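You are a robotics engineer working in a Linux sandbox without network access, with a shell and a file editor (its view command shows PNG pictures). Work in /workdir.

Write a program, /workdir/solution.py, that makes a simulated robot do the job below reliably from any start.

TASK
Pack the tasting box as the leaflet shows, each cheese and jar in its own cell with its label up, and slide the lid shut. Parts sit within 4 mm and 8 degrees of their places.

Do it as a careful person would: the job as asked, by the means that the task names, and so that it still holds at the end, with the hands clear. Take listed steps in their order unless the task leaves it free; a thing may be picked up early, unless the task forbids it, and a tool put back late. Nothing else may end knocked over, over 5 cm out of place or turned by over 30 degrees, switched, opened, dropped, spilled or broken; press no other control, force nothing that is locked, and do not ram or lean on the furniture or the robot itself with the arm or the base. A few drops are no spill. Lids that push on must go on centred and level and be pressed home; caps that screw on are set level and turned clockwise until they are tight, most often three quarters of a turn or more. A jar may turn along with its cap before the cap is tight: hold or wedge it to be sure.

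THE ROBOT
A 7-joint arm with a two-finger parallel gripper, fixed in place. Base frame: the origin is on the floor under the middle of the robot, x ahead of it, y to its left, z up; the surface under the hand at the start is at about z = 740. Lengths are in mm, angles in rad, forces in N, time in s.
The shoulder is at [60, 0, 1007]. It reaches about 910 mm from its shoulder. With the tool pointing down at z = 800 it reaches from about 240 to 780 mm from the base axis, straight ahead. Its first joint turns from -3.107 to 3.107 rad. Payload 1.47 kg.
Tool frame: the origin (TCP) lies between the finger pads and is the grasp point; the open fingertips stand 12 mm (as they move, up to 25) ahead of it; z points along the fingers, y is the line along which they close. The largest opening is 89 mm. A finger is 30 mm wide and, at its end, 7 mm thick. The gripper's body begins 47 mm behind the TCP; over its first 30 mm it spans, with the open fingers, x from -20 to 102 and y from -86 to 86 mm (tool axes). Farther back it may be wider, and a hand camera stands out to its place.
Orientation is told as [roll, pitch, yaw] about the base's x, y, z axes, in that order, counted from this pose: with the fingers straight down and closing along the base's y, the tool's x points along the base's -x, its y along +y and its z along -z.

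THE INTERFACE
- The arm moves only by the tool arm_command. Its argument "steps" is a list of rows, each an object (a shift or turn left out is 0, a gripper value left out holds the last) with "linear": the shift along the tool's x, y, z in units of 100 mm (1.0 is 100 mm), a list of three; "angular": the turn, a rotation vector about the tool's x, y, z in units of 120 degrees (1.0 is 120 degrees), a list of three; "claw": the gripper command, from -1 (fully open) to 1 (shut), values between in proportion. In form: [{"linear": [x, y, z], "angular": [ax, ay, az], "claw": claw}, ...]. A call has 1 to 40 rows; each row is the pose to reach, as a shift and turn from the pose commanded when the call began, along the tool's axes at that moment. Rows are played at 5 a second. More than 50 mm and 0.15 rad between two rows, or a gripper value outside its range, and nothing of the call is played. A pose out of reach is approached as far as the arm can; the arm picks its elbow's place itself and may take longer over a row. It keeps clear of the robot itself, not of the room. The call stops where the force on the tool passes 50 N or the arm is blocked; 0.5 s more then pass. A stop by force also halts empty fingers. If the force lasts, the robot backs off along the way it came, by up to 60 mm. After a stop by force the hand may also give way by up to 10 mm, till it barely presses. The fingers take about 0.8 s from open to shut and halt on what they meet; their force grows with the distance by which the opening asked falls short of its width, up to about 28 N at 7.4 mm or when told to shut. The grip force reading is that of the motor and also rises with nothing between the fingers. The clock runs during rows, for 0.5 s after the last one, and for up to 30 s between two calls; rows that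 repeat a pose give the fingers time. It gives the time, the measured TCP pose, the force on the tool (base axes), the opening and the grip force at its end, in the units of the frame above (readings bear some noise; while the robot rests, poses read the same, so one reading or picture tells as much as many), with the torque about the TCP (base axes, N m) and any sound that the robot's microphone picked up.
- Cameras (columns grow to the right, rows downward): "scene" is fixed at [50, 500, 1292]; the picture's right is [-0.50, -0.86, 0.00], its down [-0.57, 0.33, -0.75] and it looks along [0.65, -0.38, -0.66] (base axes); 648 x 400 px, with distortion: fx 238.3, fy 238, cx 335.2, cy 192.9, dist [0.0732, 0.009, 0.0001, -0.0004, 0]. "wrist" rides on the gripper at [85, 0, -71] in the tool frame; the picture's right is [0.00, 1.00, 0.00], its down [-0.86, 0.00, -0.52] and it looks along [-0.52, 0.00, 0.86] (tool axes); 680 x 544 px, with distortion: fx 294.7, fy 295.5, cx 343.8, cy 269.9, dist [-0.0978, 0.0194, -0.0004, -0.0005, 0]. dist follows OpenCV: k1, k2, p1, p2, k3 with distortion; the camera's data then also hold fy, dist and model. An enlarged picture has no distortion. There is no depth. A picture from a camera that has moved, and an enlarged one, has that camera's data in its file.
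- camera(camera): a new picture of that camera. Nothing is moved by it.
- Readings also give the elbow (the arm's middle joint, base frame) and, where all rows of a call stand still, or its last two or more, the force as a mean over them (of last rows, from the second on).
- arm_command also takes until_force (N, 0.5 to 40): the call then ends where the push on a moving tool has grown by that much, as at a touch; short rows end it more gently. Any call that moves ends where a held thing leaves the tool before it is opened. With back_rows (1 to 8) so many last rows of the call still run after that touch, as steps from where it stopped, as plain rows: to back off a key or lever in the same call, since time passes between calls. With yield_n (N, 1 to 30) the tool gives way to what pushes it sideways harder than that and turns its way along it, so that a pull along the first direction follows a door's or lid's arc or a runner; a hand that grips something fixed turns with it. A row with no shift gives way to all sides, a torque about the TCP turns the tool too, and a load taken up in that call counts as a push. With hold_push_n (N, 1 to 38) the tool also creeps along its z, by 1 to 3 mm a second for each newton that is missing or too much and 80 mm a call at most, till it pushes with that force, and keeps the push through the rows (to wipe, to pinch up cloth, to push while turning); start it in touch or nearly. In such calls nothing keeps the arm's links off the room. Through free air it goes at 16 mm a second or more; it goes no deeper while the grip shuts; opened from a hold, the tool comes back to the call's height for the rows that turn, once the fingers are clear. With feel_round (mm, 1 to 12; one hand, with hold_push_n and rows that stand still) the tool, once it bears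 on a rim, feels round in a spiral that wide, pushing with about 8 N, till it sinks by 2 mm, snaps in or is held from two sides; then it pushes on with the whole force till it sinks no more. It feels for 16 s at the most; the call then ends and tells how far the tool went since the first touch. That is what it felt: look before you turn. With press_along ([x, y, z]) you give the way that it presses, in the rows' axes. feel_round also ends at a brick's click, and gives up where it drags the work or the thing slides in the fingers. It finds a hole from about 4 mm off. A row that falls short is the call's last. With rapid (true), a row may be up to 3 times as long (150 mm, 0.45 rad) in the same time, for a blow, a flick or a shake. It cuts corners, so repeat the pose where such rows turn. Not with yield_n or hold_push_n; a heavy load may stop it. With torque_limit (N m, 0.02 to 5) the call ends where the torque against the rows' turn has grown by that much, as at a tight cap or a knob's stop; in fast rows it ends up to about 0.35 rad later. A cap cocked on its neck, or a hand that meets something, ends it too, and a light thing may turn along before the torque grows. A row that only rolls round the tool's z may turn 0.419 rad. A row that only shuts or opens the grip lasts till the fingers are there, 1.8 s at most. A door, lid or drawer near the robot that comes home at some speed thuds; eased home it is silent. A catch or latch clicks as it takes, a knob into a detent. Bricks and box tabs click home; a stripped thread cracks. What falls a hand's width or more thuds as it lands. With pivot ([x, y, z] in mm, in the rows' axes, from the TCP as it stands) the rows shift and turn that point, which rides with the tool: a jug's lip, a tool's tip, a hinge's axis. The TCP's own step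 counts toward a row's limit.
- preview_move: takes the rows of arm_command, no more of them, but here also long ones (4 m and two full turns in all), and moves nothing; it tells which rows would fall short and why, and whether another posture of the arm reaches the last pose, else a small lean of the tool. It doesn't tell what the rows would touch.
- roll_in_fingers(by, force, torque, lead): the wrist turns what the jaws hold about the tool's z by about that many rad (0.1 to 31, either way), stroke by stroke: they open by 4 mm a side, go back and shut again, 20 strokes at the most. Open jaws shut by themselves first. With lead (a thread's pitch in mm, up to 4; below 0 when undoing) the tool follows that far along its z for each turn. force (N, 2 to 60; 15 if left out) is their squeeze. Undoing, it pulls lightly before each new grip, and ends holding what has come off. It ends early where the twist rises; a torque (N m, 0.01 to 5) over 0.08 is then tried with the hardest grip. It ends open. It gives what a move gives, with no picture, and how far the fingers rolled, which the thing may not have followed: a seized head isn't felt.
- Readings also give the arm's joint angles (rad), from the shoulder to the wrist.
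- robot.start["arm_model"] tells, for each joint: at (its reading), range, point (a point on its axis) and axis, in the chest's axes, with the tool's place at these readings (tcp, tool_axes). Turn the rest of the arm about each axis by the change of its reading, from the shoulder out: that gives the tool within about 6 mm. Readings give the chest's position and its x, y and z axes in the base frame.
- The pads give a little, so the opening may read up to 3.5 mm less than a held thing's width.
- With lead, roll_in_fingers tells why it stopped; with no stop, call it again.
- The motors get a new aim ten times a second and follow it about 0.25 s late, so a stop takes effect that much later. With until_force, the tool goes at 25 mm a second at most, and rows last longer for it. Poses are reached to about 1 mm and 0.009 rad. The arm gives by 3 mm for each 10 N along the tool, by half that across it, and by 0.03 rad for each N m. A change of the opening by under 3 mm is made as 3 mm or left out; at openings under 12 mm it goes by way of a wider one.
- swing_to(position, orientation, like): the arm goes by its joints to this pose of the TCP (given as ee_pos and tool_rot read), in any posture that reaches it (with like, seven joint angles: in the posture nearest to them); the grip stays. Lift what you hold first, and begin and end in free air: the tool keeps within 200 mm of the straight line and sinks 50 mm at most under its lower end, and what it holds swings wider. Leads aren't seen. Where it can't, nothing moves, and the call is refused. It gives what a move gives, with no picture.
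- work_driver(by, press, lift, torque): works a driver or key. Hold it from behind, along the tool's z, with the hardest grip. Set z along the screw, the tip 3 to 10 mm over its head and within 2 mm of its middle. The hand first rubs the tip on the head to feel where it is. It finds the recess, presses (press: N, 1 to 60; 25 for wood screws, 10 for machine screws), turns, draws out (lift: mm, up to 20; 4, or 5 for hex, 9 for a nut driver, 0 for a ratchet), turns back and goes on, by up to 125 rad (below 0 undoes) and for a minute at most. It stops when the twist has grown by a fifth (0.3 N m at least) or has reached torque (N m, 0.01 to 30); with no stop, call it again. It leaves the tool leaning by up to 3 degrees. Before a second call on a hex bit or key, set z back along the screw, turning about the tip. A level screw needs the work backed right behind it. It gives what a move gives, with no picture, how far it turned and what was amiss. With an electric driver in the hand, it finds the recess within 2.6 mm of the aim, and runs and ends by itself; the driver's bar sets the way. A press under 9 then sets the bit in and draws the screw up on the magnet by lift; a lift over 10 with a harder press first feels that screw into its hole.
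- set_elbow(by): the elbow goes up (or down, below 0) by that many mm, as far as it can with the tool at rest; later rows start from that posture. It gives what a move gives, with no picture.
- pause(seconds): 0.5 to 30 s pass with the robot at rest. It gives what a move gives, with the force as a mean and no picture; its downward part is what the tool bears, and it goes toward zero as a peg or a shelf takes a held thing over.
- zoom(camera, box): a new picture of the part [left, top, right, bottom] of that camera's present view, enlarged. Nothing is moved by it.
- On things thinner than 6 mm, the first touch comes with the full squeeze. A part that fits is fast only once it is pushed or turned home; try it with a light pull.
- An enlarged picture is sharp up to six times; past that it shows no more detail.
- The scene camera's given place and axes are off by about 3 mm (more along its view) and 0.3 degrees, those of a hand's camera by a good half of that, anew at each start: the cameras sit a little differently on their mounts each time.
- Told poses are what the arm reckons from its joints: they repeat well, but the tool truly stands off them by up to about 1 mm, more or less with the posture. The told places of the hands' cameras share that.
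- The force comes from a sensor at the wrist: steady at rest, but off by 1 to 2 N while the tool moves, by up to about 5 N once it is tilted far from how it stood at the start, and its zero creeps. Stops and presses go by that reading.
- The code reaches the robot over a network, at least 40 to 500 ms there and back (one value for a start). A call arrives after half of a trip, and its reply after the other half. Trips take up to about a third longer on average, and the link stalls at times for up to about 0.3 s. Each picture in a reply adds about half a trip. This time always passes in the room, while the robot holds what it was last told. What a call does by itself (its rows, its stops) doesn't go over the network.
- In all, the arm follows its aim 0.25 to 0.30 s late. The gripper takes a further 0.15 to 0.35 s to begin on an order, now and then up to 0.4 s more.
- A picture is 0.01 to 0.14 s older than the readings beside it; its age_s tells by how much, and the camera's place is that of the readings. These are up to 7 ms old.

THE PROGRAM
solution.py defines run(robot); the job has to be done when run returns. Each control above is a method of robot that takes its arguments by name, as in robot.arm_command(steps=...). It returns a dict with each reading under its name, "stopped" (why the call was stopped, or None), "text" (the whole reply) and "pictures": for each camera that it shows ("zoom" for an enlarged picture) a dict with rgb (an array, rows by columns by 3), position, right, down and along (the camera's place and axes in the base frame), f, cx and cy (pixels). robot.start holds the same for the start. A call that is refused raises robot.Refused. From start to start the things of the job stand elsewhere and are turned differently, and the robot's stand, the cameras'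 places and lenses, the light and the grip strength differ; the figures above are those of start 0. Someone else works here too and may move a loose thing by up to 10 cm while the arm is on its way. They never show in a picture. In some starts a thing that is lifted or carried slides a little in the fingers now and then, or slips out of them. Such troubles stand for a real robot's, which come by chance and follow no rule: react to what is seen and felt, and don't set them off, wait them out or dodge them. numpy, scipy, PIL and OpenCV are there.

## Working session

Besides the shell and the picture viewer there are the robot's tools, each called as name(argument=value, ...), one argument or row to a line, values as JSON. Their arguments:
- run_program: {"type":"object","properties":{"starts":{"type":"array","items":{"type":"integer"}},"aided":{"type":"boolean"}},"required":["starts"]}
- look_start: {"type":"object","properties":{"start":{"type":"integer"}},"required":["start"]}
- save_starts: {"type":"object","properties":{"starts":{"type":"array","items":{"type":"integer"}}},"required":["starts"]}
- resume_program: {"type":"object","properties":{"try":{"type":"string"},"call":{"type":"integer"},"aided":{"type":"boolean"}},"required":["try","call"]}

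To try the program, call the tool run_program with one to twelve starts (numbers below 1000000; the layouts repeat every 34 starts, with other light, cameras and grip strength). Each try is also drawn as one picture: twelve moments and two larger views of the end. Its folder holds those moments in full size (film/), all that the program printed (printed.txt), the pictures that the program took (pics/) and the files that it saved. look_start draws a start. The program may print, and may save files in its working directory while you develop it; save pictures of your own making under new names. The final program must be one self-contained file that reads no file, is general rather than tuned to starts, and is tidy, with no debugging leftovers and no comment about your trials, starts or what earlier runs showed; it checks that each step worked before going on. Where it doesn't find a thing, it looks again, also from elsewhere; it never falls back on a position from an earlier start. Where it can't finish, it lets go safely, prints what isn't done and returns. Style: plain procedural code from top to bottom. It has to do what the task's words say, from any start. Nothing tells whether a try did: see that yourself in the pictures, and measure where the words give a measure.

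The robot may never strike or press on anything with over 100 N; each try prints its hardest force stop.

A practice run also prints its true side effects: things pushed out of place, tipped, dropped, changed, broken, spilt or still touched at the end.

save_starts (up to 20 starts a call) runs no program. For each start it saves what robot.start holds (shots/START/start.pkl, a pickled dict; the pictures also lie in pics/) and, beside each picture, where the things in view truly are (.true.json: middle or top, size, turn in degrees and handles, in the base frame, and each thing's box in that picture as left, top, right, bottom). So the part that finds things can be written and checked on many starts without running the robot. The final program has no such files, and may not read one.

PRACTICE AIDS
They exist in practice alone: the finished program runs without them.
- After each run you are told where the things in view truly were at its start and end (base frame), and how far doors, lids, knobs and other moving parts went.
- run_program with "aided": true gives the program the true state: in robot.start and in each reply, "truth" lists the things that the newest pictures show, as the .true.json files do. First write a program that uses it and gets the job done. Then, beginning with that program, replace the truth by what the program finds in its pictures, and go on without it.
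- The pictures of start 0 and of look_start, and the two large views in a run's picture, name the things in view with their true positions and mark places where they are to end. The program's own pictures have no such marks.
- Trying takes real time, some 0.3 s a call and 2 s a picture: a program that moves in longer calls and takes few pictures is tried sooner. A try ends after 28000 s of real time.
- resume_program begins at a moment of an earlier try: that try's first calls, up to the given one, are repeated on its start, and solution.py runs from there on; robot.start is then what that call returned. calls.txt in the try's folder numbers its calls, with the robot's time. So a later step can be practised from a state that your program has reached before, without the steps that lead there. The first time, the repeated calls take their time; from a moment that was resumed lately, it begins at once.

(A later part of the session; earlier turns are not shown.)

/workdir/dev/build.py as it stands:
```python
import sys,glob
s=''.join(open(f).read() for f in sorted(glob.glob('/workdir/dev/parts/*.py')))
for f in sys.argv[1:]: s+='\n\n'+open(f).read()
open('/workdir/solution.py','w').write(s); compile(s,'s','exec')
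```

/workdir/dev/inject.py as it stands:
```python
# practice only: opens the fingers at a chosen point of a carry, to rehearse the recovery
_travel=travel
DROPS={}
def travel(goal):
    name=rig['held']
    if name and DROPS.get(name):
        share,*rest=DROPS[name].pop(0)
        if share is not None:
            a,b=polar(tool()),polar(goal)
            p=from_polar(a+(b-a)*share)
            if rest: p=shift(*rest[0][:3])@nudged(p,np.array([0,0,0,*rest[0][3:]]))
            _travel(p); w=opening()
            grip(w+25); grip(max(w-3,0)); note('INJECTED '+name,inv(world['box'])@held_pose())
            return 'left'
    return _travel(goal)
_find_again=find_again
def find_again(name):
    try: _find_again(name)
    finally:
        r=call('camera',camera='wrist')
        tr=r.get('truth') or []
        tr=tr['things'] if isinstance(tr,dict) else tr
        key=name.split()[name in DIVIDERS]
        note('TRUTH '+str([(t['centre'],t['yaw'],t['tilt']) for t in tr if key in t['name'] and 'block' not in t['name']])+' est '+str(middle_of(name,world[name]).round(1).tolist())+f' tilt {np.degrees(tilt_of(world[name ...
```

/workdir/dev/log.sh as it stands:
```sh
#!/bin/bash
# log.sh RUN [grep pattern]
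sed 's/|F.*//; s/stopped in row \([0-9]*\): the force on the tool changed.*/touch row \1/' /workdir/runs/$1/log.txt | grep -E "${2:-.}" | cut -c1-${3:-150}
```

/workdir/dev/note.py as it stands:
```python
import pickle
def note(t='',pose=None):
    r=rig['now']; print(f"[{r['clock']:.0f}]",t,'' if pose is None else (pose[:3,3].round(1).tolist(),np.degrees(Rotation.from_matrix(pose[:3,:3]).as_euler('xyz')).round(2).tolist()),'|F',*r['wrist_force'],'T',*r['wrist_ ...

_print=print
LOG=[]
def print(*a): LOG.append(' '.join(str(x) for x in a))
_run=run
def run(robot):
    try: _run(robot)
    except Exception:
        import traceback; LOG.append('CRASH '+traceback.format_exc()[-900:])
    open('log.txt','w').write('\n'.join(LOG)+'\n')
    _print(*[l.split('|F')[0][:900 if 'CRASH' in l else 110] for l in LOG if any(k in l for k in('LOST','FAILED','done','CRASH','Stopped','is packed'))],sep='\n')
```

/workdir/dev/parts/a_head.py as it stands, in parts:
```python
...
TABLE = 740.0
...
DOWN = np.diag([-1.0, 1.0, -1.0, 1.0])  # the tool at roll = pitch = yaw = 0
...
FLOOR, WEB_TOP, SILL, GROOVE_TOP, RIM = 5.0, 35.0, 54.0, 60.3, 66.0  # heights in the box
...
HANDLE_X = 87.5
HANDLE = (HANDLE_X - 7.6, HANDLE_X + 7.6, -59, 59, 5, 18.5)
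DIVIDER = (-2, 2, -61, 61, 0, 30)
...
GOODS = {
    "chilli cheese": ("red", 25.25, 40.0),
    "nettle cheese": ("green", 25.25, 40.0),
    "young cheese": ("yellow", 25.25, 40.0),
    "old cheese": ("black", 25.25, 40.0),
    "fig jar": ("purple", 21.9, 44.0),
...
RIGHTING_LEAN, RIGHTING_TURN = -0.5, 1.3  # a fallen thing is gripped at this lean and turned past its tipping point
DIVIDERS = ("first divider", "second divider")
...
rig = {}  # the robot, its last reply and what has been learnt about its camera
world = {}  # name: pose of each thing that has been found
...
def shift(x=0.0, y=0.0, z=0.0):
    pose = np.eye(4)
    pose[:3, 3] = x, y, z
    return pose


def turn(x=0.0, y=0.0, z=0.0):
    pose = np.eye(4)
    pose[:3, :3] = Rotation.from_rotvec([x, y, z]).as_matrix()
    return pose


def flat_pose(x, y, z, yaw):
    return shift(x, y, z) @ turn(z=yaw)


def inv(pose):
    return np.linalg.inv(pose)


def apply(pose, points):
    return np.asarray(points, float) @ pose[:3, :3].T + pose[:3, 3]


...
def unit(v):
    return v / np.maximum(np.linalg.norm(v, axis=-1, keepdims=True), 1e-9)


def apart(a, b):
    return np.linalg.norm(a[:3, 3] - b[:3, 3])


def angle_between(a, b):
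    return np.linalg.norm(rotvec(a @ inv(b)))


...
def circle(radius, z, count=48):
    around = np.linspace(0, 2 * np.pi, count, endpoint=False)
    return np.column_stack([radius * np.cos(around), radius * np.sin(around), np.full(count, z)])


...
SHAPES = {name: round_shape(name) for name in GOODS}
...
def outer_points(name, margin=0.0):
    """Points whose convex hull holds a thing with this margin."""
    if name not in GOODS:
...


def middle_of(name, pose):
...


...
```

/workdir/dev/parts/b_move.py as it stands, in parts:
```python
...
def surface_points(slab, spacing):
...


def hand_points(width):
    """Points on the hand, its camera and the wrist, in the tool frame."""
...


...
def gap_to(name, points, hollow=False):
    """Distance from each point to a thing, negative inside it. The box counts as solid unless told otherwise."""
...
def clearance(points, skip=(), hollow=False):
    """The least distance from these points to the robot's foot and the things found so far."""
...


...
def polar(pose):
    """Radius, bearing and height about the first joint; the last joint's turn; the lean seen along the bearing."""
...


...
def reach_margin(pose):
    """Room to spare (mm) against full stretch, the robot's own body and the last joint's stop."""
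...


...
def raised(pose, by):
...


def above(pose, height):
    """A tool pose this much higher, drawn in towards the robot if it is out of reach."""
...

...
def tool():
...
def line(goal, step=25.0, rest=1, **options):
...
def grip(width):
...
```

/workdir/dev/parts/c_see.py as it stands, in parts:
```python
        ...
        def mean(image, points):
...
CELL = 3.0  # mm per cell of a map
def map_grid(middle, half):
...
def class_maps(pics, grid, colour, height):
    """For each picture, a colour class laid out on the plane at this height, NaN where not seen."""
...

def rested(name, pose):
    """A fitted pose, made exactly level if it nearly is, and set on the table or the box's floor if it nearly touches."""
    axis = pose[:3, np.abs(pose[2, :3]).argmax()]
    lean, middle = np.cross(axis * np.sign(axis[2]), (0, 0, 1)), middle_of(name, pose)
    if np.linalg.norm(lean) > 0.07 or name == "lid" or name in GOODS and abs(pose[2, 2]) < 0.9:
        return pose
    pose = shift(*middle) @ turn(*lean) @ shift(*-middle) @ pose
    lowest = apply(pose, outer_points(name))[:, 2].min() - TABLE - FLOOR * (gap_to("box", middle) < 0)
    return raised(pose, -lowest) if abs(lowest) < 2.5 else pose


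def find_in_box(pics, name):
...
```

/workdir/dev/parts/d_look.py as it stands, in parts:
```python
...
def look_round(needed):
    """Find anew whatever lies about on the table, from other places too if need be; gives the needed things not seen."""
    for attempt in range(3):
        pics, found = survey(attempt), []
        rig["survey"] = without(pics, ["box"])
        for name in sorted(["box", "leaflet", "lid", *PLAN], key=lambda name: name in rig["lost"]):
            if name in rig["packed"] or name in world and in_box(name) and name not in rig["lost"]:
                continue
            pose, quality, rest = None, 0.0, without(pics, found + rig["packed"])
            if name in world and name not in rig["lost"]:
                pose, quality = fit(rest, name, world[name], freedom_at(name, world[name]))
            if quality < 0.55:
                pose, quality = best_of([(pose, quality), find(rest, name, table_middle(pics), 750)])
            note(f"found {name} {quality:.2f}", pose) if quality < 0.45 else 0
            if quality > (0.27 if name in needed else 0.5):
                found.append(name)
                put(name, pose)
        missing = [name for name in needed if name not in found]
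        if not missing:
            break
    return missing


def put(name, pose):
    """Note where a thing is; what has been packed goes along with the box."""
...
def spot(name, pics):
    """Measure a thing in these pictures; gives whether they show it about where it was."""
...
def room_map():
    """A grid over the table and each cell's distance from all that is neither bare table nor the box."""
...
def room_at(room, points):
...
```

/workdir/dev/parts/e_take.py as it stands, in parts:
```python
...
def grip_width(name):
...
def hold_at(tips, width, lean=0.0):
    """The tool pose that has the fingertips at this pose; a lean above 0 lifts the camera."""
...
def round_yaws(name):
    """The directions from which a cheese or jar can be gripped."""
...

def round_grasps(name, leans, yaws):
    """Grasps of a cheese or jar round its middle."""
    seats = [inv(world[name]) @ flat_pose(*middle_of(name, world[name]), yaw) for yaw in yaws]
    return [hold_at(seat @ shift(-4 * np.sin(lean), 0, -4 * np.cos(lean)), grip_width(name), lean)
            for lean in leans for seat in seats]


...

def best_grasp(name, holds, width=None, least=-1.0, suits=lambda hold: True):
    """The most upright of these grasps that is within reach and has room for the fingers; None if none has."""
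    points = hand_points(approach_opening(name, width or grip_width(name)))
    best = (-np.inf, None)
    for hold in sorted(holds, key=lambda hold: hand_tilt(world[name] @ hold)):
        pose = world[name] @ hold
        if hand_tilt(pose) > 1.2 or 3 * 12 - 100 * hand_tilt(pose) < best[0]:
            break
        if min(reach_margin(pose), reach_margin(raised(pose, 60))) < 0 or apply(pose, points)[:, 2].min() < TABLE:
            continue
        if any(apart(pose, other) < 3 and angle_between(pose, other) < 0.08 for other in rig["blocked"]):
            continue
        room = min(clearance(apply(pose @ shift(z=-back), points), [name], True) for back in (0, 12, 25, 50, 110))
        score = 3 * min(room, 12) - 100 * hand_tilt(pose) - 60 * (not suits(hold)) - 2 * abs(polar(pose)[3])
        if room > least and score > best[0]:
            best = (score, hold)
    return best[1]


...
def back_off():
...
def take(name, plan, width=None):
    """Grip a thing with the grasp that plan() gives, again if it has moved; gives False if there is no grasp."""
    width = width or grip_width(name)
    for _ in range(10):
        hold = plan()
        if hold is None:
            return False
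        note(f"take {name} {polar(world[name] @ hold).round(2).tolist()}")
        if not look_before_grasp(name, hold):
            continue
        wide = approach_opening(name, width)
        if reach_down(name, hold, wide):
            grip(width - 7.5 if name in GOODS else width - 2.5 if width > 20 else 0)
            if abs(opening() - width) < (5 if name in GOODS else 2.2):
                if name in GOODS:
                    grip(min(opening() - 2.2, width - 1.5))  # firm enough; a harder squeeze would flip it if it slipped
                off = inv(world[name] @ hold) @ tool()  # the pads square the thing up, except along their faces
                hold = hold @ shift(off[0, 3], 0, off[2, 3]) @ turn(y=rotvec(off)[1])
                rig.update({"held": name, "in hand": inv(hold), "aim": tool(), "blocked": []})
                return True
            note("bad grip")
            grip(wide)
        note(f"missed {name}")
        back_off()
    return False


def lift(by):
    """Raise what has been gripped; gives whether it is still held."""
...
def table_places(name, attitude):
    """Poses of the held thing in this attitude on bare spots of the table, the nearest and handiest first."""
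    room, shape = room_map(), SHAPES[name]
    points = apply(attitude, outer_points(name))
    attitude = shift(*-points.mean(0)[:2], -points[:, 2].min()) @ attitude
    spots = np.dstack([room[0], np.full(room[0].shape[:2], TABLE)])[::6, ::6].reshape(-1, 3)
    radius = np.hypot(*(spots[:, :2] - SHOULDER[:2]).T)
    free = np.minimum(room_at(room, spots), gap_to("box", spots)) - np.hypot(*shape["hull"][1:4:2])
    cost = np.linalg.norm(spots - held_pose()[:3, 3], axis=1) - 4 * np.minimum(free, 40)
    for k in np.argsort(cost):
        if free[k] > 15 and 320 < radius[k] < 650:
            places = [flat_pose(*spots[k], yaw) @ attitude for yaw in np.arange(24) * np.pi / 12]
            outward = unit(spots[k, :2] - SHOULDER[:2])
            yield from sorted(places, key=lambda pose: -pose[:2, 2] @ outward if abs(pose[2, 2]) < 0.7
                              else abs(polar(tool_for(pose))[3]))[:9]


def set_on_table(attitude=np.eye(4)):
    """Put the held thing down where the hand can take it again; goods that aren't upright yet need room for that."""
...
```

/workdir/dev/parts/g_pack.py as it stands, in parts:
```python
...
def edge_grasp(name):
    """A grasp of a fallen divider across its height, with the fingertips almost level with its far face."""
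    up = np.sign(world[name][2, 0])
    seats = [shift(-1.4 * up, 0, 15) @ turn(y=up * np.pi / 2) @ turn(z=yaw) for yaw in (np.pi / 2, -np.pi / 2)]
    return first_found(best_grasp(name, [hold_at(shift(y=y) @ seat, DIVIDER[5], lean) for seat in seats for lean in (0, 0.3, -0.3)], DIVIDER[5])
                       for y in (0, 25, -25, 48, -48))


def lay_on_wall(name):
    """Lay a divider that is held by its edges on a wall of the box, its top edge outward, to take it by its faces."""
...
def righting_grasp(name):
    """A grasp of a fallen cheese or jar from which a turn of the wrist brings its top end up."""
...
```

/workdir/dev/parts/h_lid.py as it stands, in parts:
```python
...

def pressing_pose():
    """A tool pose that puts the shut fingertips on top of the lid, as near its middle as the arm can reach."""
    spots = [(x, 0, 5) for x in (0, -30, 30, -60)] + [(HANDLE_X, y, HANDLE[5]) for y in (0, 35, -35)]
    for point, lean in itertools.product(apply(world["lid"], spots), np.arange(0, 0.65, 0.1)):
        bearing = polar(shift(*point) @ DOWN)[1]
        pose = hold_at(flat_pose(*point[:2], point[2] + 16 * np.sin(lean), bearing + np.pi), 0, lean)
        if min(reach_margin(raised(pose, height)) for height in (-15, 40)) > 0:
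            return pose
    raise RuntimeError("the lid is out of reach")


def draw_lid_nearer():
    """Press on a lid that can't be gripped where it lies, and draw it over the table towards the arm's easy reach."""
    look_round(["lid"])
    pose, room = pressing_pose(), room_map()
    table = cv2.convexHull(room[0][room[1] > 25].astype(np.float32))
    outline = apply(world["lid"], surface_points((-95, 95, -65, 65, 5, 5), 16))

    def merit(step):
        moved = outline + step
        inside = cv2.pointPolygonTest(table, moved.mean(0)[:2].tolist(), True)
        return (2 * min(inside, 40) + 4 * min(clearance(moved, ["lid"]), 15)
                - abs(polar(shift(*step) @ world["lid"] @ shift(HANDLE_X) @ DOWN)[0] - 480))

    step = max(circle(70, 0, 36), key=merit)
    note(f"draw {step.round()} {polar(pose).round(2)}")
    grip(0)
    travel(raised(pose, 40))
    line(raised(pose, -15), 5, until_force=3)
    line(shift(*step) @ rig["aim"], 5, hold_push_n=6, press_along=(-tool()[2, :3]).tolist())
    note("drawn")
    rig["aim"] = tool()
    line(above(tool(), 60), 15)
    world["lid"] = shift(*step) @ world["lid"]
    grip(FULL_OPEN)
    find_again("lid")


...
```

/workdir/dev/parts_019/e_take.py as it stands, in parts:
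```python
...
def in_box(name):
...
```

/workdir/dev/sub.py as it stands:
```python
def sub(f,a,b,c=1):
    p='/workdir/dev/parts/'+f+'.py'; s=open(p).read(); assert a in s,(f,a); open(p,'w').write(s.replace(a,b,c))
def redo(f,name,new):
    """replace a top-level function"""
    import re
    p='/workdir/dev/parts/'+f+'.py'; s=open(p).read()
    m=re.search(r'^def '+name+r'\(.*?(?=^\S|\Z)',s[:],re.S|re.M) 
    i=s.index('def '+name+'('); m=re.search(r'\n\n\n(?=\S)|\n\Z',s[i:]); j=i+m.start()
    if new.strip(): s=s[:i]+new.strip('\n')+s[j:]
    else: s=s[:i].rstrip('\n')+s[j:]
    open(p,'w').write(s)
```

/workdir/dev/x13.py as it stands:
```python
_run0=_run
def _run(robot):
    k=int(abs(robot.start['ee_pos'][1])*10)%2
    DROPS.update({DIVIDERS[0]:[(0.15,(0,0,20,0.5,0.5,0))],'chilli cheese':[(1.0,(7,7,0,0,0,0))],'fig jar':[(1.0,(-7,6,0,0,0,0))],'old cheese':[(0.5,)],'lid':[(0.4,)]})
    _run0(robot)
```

```bash
cd /workdir; dev/log.sh 024_start13 . 170; python3 dev/pics.py 024_start13 100,0,580,400 3 400 82 86 90
```

```text
[39] spot box q 0.76 moved 3.3 ([494.4, 149.9, 740.1], [0.0, 0.0, -103.49]) 
[42] spot box q 0.70 moved 2.7 ([491.7, 149.6, 740.1], [0.0, 0.0, -103.38]) 
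[47] spot box q 0.76 moved 3.3 ([494.9, 150.5, 740.1], [0.0, 0.0, -103.42]) 
[51] spot box q 0.78 moved 4.0 ([493.3, 154.2, 740.1], [0.0, 0.0, -103.43]) 
[55] spot box q 0.58 moved 2.6 ([490.9, 153.2, 740.2], [-0.0, 0.0, -103.41]) 
[55] calibrated [-0.1, 0.3, 3.6] rms 0.13 n 4  
[55] take first divider [650.06, 0.53, 786.56, -0.66, 0.0, 0.0]  
[76] INJECTED first divider ([-172.8, 39.1, 108.3], [34.65, -22.73, 177.83]) 
[76] LOST first divider ([571.2, 310.8, 848.3], [34.65, -22.73, 74.38]) 
[95] nearby first divider q 0.92 ([556.8, 293.8, 748.3], [0.53, 89.3, 86.82]) 
[95] TRUTH [([608.0, 391.0, 761.0], -98.0, 0), ([559.0, 309.0, 748.0], -149.0, 90)] est [557.8, 308.8, 748.5] tilt 90  
[112] take first divider [585.23, 0.56, 771.74, -0.62, -0.0, 0.0]  
[126] stop touch row 7
[126] missed first divider  
[128] take first divider [585.65, 0.55, 771.74, 2.52, -0.0, -0.0]  
[142] stop touch row 7
[142] missed first divider  
[144] take first divider [592.38, 0.55, 770.64, -0.61, 0.17, 0.25]  
[162] stop touch row 6
[162] missed first divider  
[164] take first divider [593.48, 0.55, 770.64, 2.53, 0.17, 0.25]  
[178] stop touch row 6
[178] missed first divider  
[180] take first divider [580.96, 0.56, 770.64, -0.63, -0.18, -0.24]  
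[197] stop touch row 6
[197] missed first divider  
[199] take first divider [580.73, 0.56, 770.65, 2.51, -0.18, -0.24]  
[213] stop touch row 6
[213] missed first divider  
[215] take first divider [588.7, 0.55, 771.75, -0.62, -0.0, -0.0]  
[232] stop touch row 7
[232] missed first divider  
[234] take first divider [590.6, 0.55, 771.75, 2.53, -0.0, -0.0]  
[250] stop touch row 7
[250] missed first divider  
[252] take first divider [597.16, 0.55, 770.65, -0.61, 0.17, 0.25]  
[266] stop touch row 6
[266] missed first divider  
[268] take first divider [597.48, 0.54, 770.65, 2.53, 0.17, 0.25]  
[284] stop touch row 6
[284] missed first divider  
Stopped: there is no way to grip the first divider.
Not done: the first divider is not in its place; the second divider is not in its place; the chilli cheese is not in its place; the nettle cheese is not in its place; the
```

View /workdir/dev/m.png

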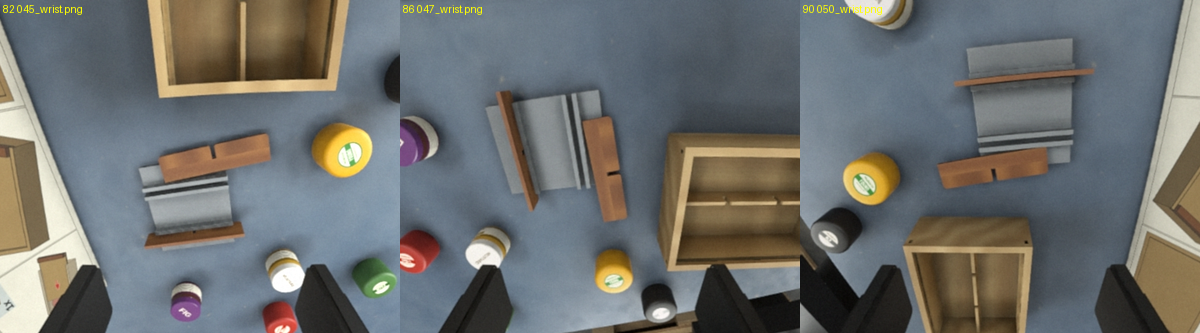

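```bash
cd /workdir; cat > /tmp/e.py <<'E'
exec(open('/workdir/dev/sub.py').read())
sub('e_take','''        if any(apart(pose, other) < 3 and angle_between(pose, other) < 0.08 for other in rig["blocked"]):
''','''        if any(same_spot(pose, other) for other in rig["blocked"]):
''')
sub('e_take','def best_grasp(','''def same_spot(a, b):
    """Whether two tool poses put the fingertips in the same places."""
    return apart(a @ shift(z=22), b @ shift(z=22)) < 2.8 and abs(a[:3, 1] @ b[:3, 1]) > 0.995


def best_grasp(''')
sub('g_pack','for y in (0, 25, -25, 48, -48))','for y in (0, 48, -48, 25, -25))')
E
python3 /tmp/e.py; python3 dev/build.py dev/note.py dev/inject.py dev/x13.py
```

```text
(no output)
```

run_program(
  starts=[13],
  aided=true,
)

```text
start 13: the program ran to its end; ended at 123 s after 53 calls; force stops 0; side effects: none; picture: runs/025_start13/film.png
truly, at the start (base frame, mm): open tasting box middle [493.0, 152.0, 773.0], turned -104.0 degrees; cross divider middle [608.0, 391.0, 761.0], turned -98.0 degrees; cross divider middle [600.0, 332.0, 761.0], turned -98.0 degrees; baby chilli cheese middle [525.0, 592.0, 760.0], turned -116.0 degrees; mini fig jam jar middle [656.0, 501.0, 762.0], turned 115.0 degrees; baby nettle cheese middle [375.0, 543.0, 760.0], turned -153.0 degrees; baby young cheese middle [425.0, 333.0, 760.0], turned -76.0 degrees; mini mustard jar middle [506.0, 482.0, 762.0], turned 113.0 degrees; baby old cheese middle [343.0, 281.0, 760.0], turned -68.0 degrees; sliding box lid middle [451.0, -138.0, 764.0], turned 17.0 degrees; lid rest middle [408.0, -138.0, 747.0], turned -82.0 degrees; divider block middle [604.0, 361.0, 748.0], turned -98.0 degrees; leaflet middle [830.0, 229.0, 873.0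], turned -100.0 degrees
truly, at the end (base frame, mm): open tasting box middle [493.0, 152.0, 773.0], turned -104.0 degrees; cross divider middle [608.0, 391.0, 761.0], turned -98.0 degrees; cross divider middle [555.0, 287.0, 742.0], turned 86.0 degrees; baby chilli cheese middle [525.0, 592.0, 760.0], turned -116.0 degrees; mini fig jam jar middle [656.0, 501.0, 762.0], turned 115.0 degrees; baby nettle cheese middle [375.0, 543.0, 760.0], turned -153.0 degrees; baby young cheese middle [425.0, 333.0, 760.0], turned -76.0 degrees; mini mustard jar middle [506.0, 482.0, 762.0], turned 113.0 degrees; baby old cheese middle [343.0, 281.0, 760.0], turned -68.0 degrees; sliding box lid middle [451.0, -138.0, 764.0], turned 17.0 degrees
[84] LOST first divider ([571.8, 310.3, 848.1], [34.5, -22.84, 74.57]) 
Stopped: there is no way to grip the first divider.
Not done: the first divider is not in its place; the second divider is not in its place; the chilli cheese is
```

```bash
cd /workdir; dev/log.sh 025_start13 . 170 | tail -7; python3 dev/pics.py 025_start13 100,0,580,400 3 400 90 94 98
```

```text
[59] take first divider [650.04, 0.53, 786.56, -0.65, 0.0, 0.0]  
[84] INJECTED first divider ([-172.4, 39.8, 108.1], [34.5, -22.84, 178.01]) 
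[84] LOST first divider ([571.8, 310.3, 848.1], [34.5, -22.84, 74.57]) 
[103] nearby first divider q 0.98 ([555.2, 301.1, 737.6], [-0.26, -75.44, 85.48]) 
[103] TRUTH [([608.0, 391.0, 761.0], -98.0, 0), ([555.0, 287.0, 742.0], 86.0, 90)] est [554.0, 286.6, 741.4] tilt 75  
Stopped: there is no way to grip the first divider.
Not done: the first divider is not in its place; the second divider is not in its place; the chilli cheese is not in its place; the nettle cheese is not in its place; the
```

View /workdir/dev/m.png

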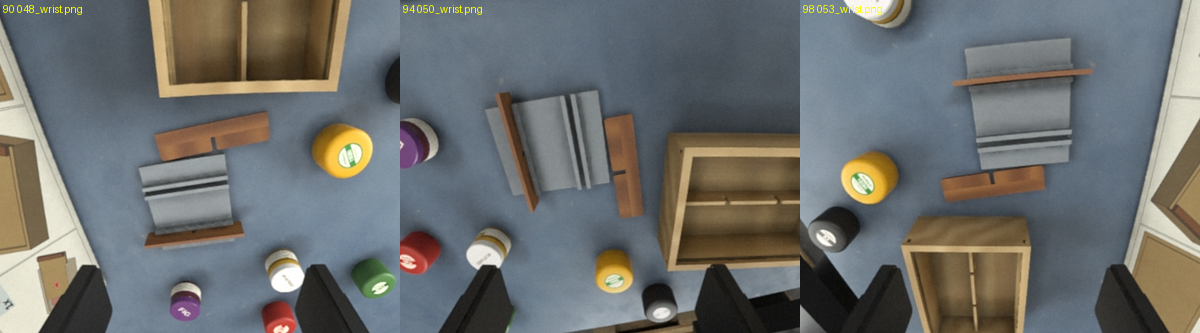

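```bash
cd /workdir; cat > /tmp/e.py <<'E'
exec(open('/workdir/dev/sub.py').read())
redo('c_see','rested','''
def rested(name, pose):
    """A fitted pose, made exactly level if it nearly is, and set on the table or the box's floor if it nearly touches."""
    axis, middle = pose[:3, np.abs(pose[2, :3]).argmax()], middle_of(name, pose)
    lean, ground = np.cross(axis * np.sign(axis[2]), (0, 0, 1)), TABLE + FLOOR * (gap_to("box", middle) < 0)
    if name == "lid" or name in GOODS and abs(pose[2, 2]) < 0.9 or np.linalg.norm(lean) > (0.5 if middle[2] < ground + 4 else 0.07):
        return pose
    pose = shift(*middle) @ turn(*unit(lean) * np.arcsin(np.linalg.norm(lean))) @ shift(*-middle) @ pose
    lowest = apply(pose, outer_points(name))[:, 2].min() - ground
    return raised(pose, -lowest) if lowest < 2.5 else pose
''')
redo('h_lid','pressing_pose','')
redo('h_lid','draw_lid_nearer','')
sub('h_lid','draw_lid_nearer()','draw_aside("lid")')
open('/workdir/dev/parts/e_take.py','a').write('''

def pressing_pose(name):
    """A tool pose that puts the shut fingertips on top of a flat thing, as near its middle as the arm can reach."""
    spots = [(x, 0, 5) for x in (0, -30, 30, -60)] + [(HANDLE_X, y, HANDLE[5]) for y in (0, 35, -35)]
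    if name in DIVIDERS:
        spots = [(2 * np.sign(world[name][2, 0]), y, 15) for y in (0, 35, -35)]
    for point, lean in itertools.product(apply(world[name], spots), np.arange(0, 0.65, 0.1)):
        bearing = polar(shift(*point) @ DOWN)[1]
        pose = hold_at(flat_pose(*point[:2], point[2] + 16 * np.sin(lean), bearing + np.pi), 0, lean)
        if (min(reach_margin(raised(pose, height)) for height in (-15, 40)) > 0
                and clearance(apply(pose, hand_points(0)), [name]) > 0):
            return pose
    raise RuntimeError(f"there is no way to grip the {name}")


def draw_aside(name):
    """Press on the lid or a divider that can't be gripped where it lies, and draw it to a freer, handier spot."""
    look_round([name])
    pose, room = pressing_pose(name), room_map()
    table = cv2.convexHull(room[0][room[1] > 25].astype(np.float32))
    outline = apply(world[name], surface_points(SHAPES[name]["hull"], 16))

    def merit(step):
        moved = outline + step
        inside = cv2.pointPolygonTest(table, moved.mean(0)[:2].tolist(), True)
        handle = apply(world[name], (HANDLE_X * (name == "lid"), 0, 0)) + step
        return (2 * min(inside, 40) + 4 * min(clearance(moved, [name]), 15) + 5 * min(room_at(room, moved).min(), 25)
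                - abs(polar(shift(*handle) @ DOWN)[0] - 480))

    step = max(circle(70 if name == "lid" else 45, 0, 36), key=merit)
    note(f"draw {step.round()} {polar(pose).round(2)}")
    grip(0)
    travel(raised(pose, 40))
    line(raised(pose, -15), 5, until_force=3)
    line(shift(*step) @ rig["aim"], 5, hold_push_n=6, press_along=(-tool()[2, :3]).tolist())
    rig["aim"] = tool()
    line(above(tool(), 60), 15)
    world[name] = shift(*step) @ world[name]
    find_again(name)
''')
redo('e_take','round_grasps','''
def round_grasps(name, leans, yaws, depth=4.0):
    """Grasps of a cheese or jar with the fingertips so far past its middle."""
    seats = [inv(world[name]) @ flat_pose(*middle_of(name, world[name]), yaw) for yaw in yaws]
    return [hold_at(seat @ shift(-depth * np.sin(lean), 0, -depth * np.cos(lean)), grip_width(name), lean)
            for lean in leans for seat in seats]
''')
redo('g_pack','turn_up','''
def take_anyhow(name):
    """Grip a cheese or jar round its middle, else by its ends if it lies, else just by its upper part."""
    for depth, across in itertools.product((4, -8.5, -12), (0, np.pi / 2)):
        if across and abs(world[name][2, 2]) > 0.3:
            continue
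        leans = np.arange(-0.4, 0.9, 0.1)
        if take(name, lambda: best_grasp(name, round_grasps(name, leans, round_yaws(name) + across, depth)),
                GOODS[name][2] if across else None):
            return
    raise RuntimeError(f"there is no way to grip the {name}")


def turn_up(name):
    """Bring a part that can't be gripped for packing into a better lie or to a better spot."""
    if name in DIVIDERS:
        if not take(name, lambda: edge_grasp(name), DIVIDER[5]):
            draw_aside(name)
        elif lift(90):
            lay_on_wall(name)
        return
    righting = take(name, lambda: righting_grasp(name))
    if not righting:
        take_anyhow(name)
    attitude = tool() @ turn(y=RIGHTING_TURN * righting) @ rig["in hand"]
    if lift(76 if in_box(name) else 58):
        set_on_table(attitude)
''')
sub('g_pack','''        leans = np.arange(-0.4, 0.9, 0.1)
        if take(name, lambda: best_grasp(name, round_grasps(name, leans, round_yaws(name) + across, depth)),
                GOODS[name][2] if across else None):
''','''        width, leans = GOODS[name][2] if across else grip_width(name), np.arange(-0.4, 0.9, 0.1)
        if take(name, lambda: best_grasp(name, round_grasps(name, leans, round_yaws(name) + across, depth), width), width):
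''')
sub('e_take','''        note(f"missed {name}")
        back_off()
    return False''','''        note(f"missed {name}")
        back_off()
    return False''')
sub('d_look','''    put(name, pose)
    rig["lost"].discard(name)''','''    put(name, pose)
    rig["lost"].discard(name)
    rig["blocked"] = []''')
E
python3 /tmp/e.py; python3 dev/build.py dev/note.py dev/inject.py dev/x13.py
```

```text
(no output)
```

run_program(
  starts=[13],
  aided=true,
)

```text
start 13: the program ran to its end; ended at 326 s after 169 calls; force stops 0; side effects: none; picture: runs/026_start13/film.png
truly, at the start (base frame, mm): open tasting box middle [493.0, 152.0, 773.0], turned -104.0 degrees; cross divider middle [608.0, 391.0, 761.0], turned -98.0 degrees; cross divider middle [600.0, 332.0, 761.0], turned -98.0 degrees; baby chilli cheese middle [525.0, 592.0, 760.0], turned -116.0 degrees; mini fig jam jar middle [656.0, 501.0, 762.0], turned 115.0 degrees; baby nettle cheese middle [375.0, 543.0, 760.0], turned -153.0 degrees; baby young cheese middle [425.0, 333.0, 760.0], turned -76.0 degrees; mini mustard jar middle [506.0, 482.0, 762.0], turned 113.0 degrees; baby old cheese middle [343.0, 281.0, 760.0], turned -68.0 degrees; sliding box lid middle [451.0, -138.0, 764.0], turned 17.0 degrees; lid rest middle [408.0, -138.0, 747.0], turned -82.0 degrees; divider block middle [604.0, 361.0, 748.0], turned -98.0 degrees; leaflet middle [830.0, 229.0, 873.0], turned -100.0 degrees
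truly, at the end (base frame, mm): open tasting box middle [494.0, 164.0, 773.0], turned -107.0 degrees; cross divider middle [608.0, 391.0, 761.0], turned -98.0 degrees; cross divider middle [534.0, 272.0, 742.0], turned 73.0 degrees; baby chilli cheese middle [525.0, 592.0, 760.0], turned -116.0 degrees; mini fig jam jar middle [656.0, 501.0, 762.0], turned 115.0 degrees; baby nettle cheese middle [375.0, 543.0, 760.0], turned -153.0 degrees; baby young cheese middle [425.0, 333.0, 760.0], turned -76.0 degrees; mini mustard jar middle [506.0, 482.0, 762.0], turned 113.0 degrees; baby old cheese middle [343.0, 281.0, 760.0], turned -68.0 degrees; sliding box lid middle [451.0, -138.0, 764.0], turned 17.0 degrees
[80] LOST first divider ([571.7, 311.2, 848.1], [34.52, -22.67, 74.17]) 
Stopped: there is no way to grip the first divider.
Not done: the first divider is not in its place; the second divider is not in its place; the chilli cheese is
```

```bash
cd /workdir; dev/log.sh 026_start13 . 170 | tail -n +7 | head -50; python3 dev/pics.py 026_start13 100,0,580,400 3 400 90 150 230 260 290 320
```

```text
[80] INJECTED first divider ([-173.4, 39.6, 108.2], [34.52, -22.67, 177.61]) 
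[80] LOST first divider ([571.7, 311.2, 848.1], [34.52, -22.67, 74.17]) 
[100] nearby first divider q 0.97 ([538.9, 303.9, 744.4], [-178.66, -83.73, -106.73]) 
[100] TRUTH [([608.0, 391.0, 761.0], -98.0, 0), ([535.0, 290.0, 742.0], 76.0, 90)] est [534.9, 289.5, 742.0] tilt 90  
[118] take first divider [556.02, 0.55, 765.26, -0.82, -0.0, -0.0]  
[131] stop touch row 5
[131] missed first divider  
[133] take first divider [524.62, 0.61, 765.26, -0.88, -0.0, -0.0]  
[140] stop touch row 6
[140] missed first divider  
[142] take first divider [590.29, 0.49, 765.26, -0.76, -0.0, -0.0]  
[153] stop touch row 5
[153] missed first divider  
[155] take first divider [539.64, 0.58, 765.27, -0.85, -0.0, 0.0]  
[165] stop touch row 7
[165] missed first divider  
[167] take first divider [573.9, 0.52, 765.27, -0.78, -0.0, 0.0]  
[177] stop touch row 6
[177] missed first divider  
[193] draw [ -8. -44.   0.] [5.5594e+02 5.5000e-01 7.6828e+02 0.0000e+00 0.0000e+00 0.0000e+00]  
[204] stop touch row 11
[228] spot box q 0.63 moved 25.6 ([478.3, 124.3, 740.0], [-0.01, -0.0, -107.92]) 
[228] nearby first divider q 0.99 ([532.0, 263.9, 741.1], [-5.62, -87.45, 80.06]) 
[228] TRUTH [([608.0, 391.0, 761.0], -98.0, 0), ([529.0, 250.0, 742.0], 74.0, 90)] est [528.0, 249.4, 742.0] tilt 90  
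[245] take first divider [530.51, 0.49, 765.26, -0.76, -0.0, -0.0]  
[258] stop touch row 6
[258] missed first divider  
[260] take first divider [496.59, 0.56, 765.26, -0.83, -0.0, -0.0]  
[271] stop touch row 4
[271] missed first divider  
[273] take first divider [566.18, 0.43, 765.26, -0.7, -0.0, 0.0]  
[284] stop touch row 3
[284] missed first divider  
[286] take first divider [512.41, 0.52, 765.26, -0.79, 0.0, 0.0]  
[290] spot first divider q 0.00 moved 0.0 ([532.1, 263.6, 742.0], [49.68, -90.0, 24.75]) 
[307] spot box q 0.47 moved 12.5 ([482.6, 126.0, 740.0], [-0.01, -0.0, -106.66]) 
[307] nearby first divider q 0.68 ([537.1, 285.7, 740.2], [-1.26, -57.56, 74.36]) 
[307] TRUTH [([608.0, 391.0, 761.0], -98.0, 0), ([534.0, 272.0, 742.0], 73.0, 90)] est [533.4, 273.6, 748.3] tilt 58  
Stopped: there is no way to grip the first divider.
Not done: the first divider is not in its place; the second divider is not in its place; the chilli cheese is not in its place; the nettle cheese is not in its place; the
```

View /workdir/dev/m.png

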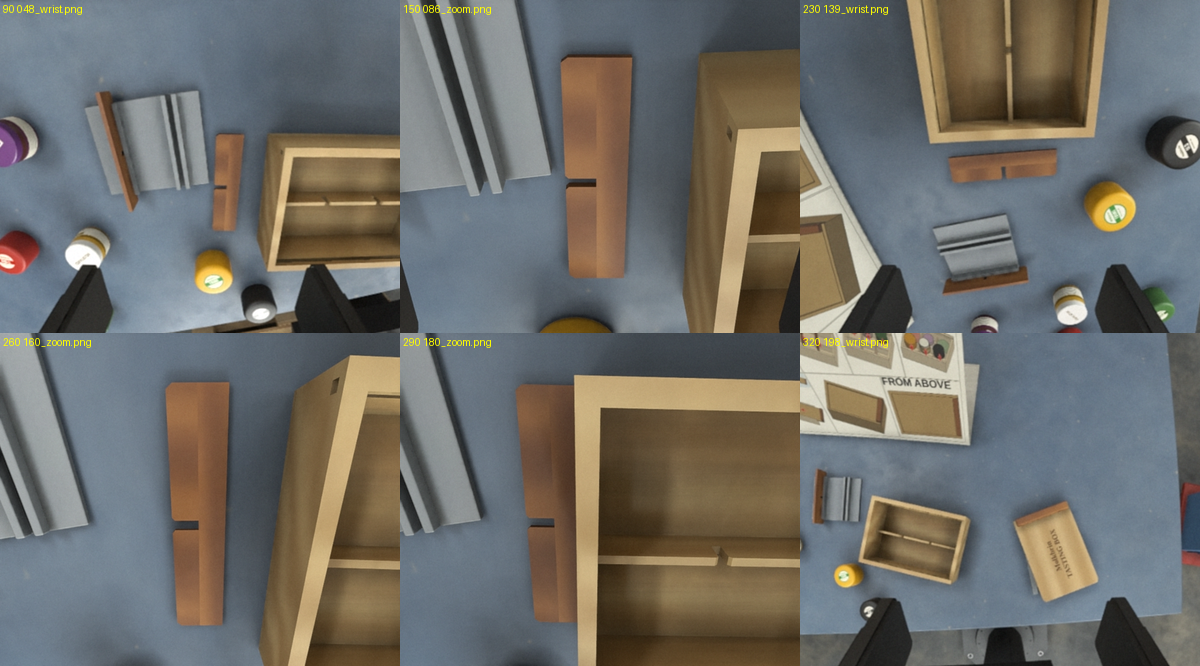

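```bash
cd /workdir; grep "stop stopped" runs/026_start13/log.txt | cut -c1-330; sed -n 60,70p runs/026_start13/calls.txt | cut -c1-200
```

```text
[131] stop stopped in row 5: the force on the tool changed by as much as was asked; the commanded pose now lies on the row's line, as far along as the tool got  |F 0.6 0.0 -0.1 T 0.03 0.04 0.01 w 40.3 0.1 stopped in row 5: the force on the tool changed by as much a 
[140] stop stopped in row 6: the force on the tool changed by as much as was asked; the commanded pose now lies on the row's line, as far along as the tool got  |F 0.5 -0.1 -0.3 T 0.03 0.06 0.0 w 40.3 0.0 stopped in row 6: the force on the tool changed by as much a 
[153] stop stopped in row 5: the force on the tool changed by as much as was asked; the commanded pose now lies on the row's line, as far along as the tool got  |F 0.3 -0.3 -0.4 T 0.06 0.06 -0.01 w 39.7 0.1 stopped in row 5: the force on the tool changed by as much a 
[165] stop stopped in row 7: the force on the tool changed by as much as was asked; the commanded pose now lies on the row's line, as far along as the tool got  |F -0.1 -0.3 -0.4 T 0.05 0.0 -0.01 w 39.7 0.0 stopped in row 7: the force on the tool changed by as much a 
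[177] stop stopped in row 6: the force on the tool changed by as much as was asked; the commanded pose now lies on the row's line, as far along as the tool got  |F 0.4 0.2 -0.4 T -0.03 0.06 0.0 w 40.3 0.1 stopped in row 6: the force on the tool changed by as much a 
[204] stop stopped in row 11: the force on the tool changed by as much as was asked; the commanded pose now lies on the row's line, as far along as the tool got  |F 0.0 -0.4 -0.4 T 0.06 0.01 0.0 w 0.0 18.2 stopped in row 11: the force on the tool changed by as much  
[258] stop stopped in row 6: the force on the tool changed by as much as was asked; the commanded pose now lies on the row's line, as far along as the tool got  |F -0.5 -0.4 -0.4 T 0.06 -0.06 0.0 w 40.3 0.1 stopped in row 6: the force on the tool changed by as much a 
[271] stop stopped in row 4: the force on the tool changed by as much as was asked; the commanded pose now lies on the row's line, as far along as the tool got  |F -0.3 -0.5 -0.6 T 0.08 -0.02 -0.01 w 40.3 0.0 stopped in row 4: the force on the tool changed by as much a 
[284] stop stopped in row 3: the force on the tool changed by as much as was asked; the commanded pose now lies on the row's line, as far along as the tool got  |F 0.9 -0.2 3.6 T -0.05 0.01 -0.02 w 44.5 1.1 stopped in row 3: the force on the tool changed by as much a 
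60 136.2 s arm_command
61 136.3 s zoom
62 138.6 s arm_command
63 140.4 s arm_command
64 142.4 s arm_command
65 144.1 s arm_command
66 145.9 s arm_command
67 146.0 s zoom
68 148.1 s arm_command
69 149.1 s arm_command
70 150.2 s arm_command
```

```bash
cd /workdir; cat > /tmp/e.py <<'E'
exec(open('/workdir/dev/sub.py').read())
sub('e_take','''    best = (-np.inf, None)
    for hold in sorted(holds''','''    best, hollow = (-np.inf, None), name == "box" or in_box(name)
    for hold in sorted(holds''')
sub('e_take','[name], True) for back','[name], hollow) for back')
redo('d_look','room_map','''
def room_map(mover):
    """A grid over the table and each cell's distance from all that is neither bare table nor the thing to be moved."""
    grid = map_grid(world["box"][:2, 3], 660)
    points = np.dstack([grid, np.full(grid.shape[:2], TABLE + 10)])
    maps = class_maps(rig["survey"], grid, "table", 0)
    bare = np.nan_to_num(maps).max(0) > 0.3
    bare |= ~np.isfinite(maps).any(0) & (gap_to("box", points) < 80)
    bare |= gap_to(mover, points) < 10
    bare = cv2.morphologyEx(cv2.medianBlur(bare.astype(np.uint8), 3), cv2.MORPH_OPEN, np.ones((7, 7), np.uint8))
    for name in set(world) - {mover, *rig["packed"]}:
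        bare[gap_to(name, points) < (8 if name in DIVIDERS else 2)] = 0
    return grid, cv2.distanceTransform(np.pad(bare, 1), cv2.DIST_L2, 5)[1:-1, 1:-1] * CELL
''')
sub('d_look','(8 if name in DIVIDERS else 2)] = 0','2] = 0')
sub('e_take','room, shape = room_map(), SHAPES[name]','room, shape = room_map(name), SHAPES[name]')
sub('e_take','free = np.minimum(room_at(room, spots), gap_to("box", spots)) - np.hypot','free = room_at(room, spots) - np.hypot')
sub('f_box','room_map()','room_map("box")')
sub('e_take','pressing_pose(name), room_map()','pressing_pose(name), room_map(name)')
s=open('/workdir/dev/parts/e_take.py').read()
i=s.index('    def merit(step):'); j=s.index('    note(f"draw')
s=s[:i]+'''    def merit(step):
        half, moved = outline + step / 2, outline + step
        inside = cv2.pointPolygonTest(table, moved.mean(0)[:2].tolist(), True)
        handle = apply(world[name], (HANDLE_X * (name == "lid"), 0, 0)) + step
        return (2 * min(inside, 40) + 8 * min(clearance(np.vstack([half, moved]), [name]), 5)
                + 2 * min(room_at(room, moved).min(), 50) - 300 * np.mean(room_at(room, half) == 0)
                - max(abs(polar(shift(*handle) @ DOWN)[0] - 480), 100) - 0.2 * np.linalg.norm(step))

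    step = max(np.vstack([circle(45, 0, 36), circle(80, 0, 36)]), key=merit)
'''+s[j:]
open('/workdir/dev/parts/e_take.py','w').write(s)
E
python3 /tmp/e.py; python3 dev/build.py dev/note.py dev/inject.py dev/x13.py
```

```text
(no output)
```

run_program(
  starts=[13],
  aided=true,
)

```text
start 13: the program ran to its end; ended at 1653 s after 873 calls; force stops 0; side effects: none; picture: runs/027_start13/film.png
truly, at the start (base frame, mm): open tasting box middle [493.0, 152.0, 773.0], turned -104.0 degrees; cross divider middle [608.0, 391.0, 761.0], turned -98.0 degrees; cross divider middle [600.0, 332.0, 761.0], turned -98.0 degrees; baby chilli cheese middle [525.0, 592.0, 760.0], turned -116.0 degrees; mini fig jam jar middle [656.0, 501.0, 762.0], turned 115.0 degrees; baby nettle cheese middle [375.0, 543.0, 760.0], turned -153.0 degrees; baby young cheese middle [425.0, 333.0, 760.0], turned -76.0 degrees; mini mustard jar middle [506.0, 482.0, 762.0], turned 113.0 degrees; baby old cheese middle [343.0, 281.0, 760.0], turned -68.0 degrees; sliding box lid middle [451.0, -138.0, 764.0], turned 17.0 degrees; lid rest middle [408.0, -138.0, 747.0], turned -82.0 degrees; divider block middle [604.0, 361.0, 748.0], turned -98.0 degrees; leaflet middle [830.0, 229.0, 873.0], turned -100.0 degrees
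truly, at the end (base frame, mm): open tasting box middle [473.0, 140.0, 773.0], turned -100.0 degrees; sliding box lid middle [472.0, 137.0, 803.0], turned -100.0 degrees; divider block middle [601.0, 350.0, 748.0], turned -99.0 degrees; lid rest middle [408.0, -138.0, 747.0], turned -82.0 degrees; leaflet middle [830.0, 229.0, 873.0], turned -100.0 degrees
[80] LOST first divider ([571.3, 310.6, 847.9], [34.42, -22.74, 74.24]) 
[693] LOST chilli cheese ([415.0, 457.6, 796.9], [0.04, -0.11, 36.03]) 
[747] LOST chilli cheese ([507.2, 427.6, 837.5], [180.0, 0.0, 179.76]) 
[1031] LOST fig jar ([490.1, 402.4, 795.4], [-0.13, -0.09, 0.05]) 
[1158] LOST old cheese ([401.9, 187.4, 810.5], [-0.21, -0.09, 17.13]) 
[1454] LOST mustard jar ([504.5, 487.3, 798.3], [-0.05, -0.33, -0.05]) 
[1542] LOST lid ([537.5, -107.5, 821.5], [4.59, 0.11, 109.7]) 
The box is packed and shut.
```

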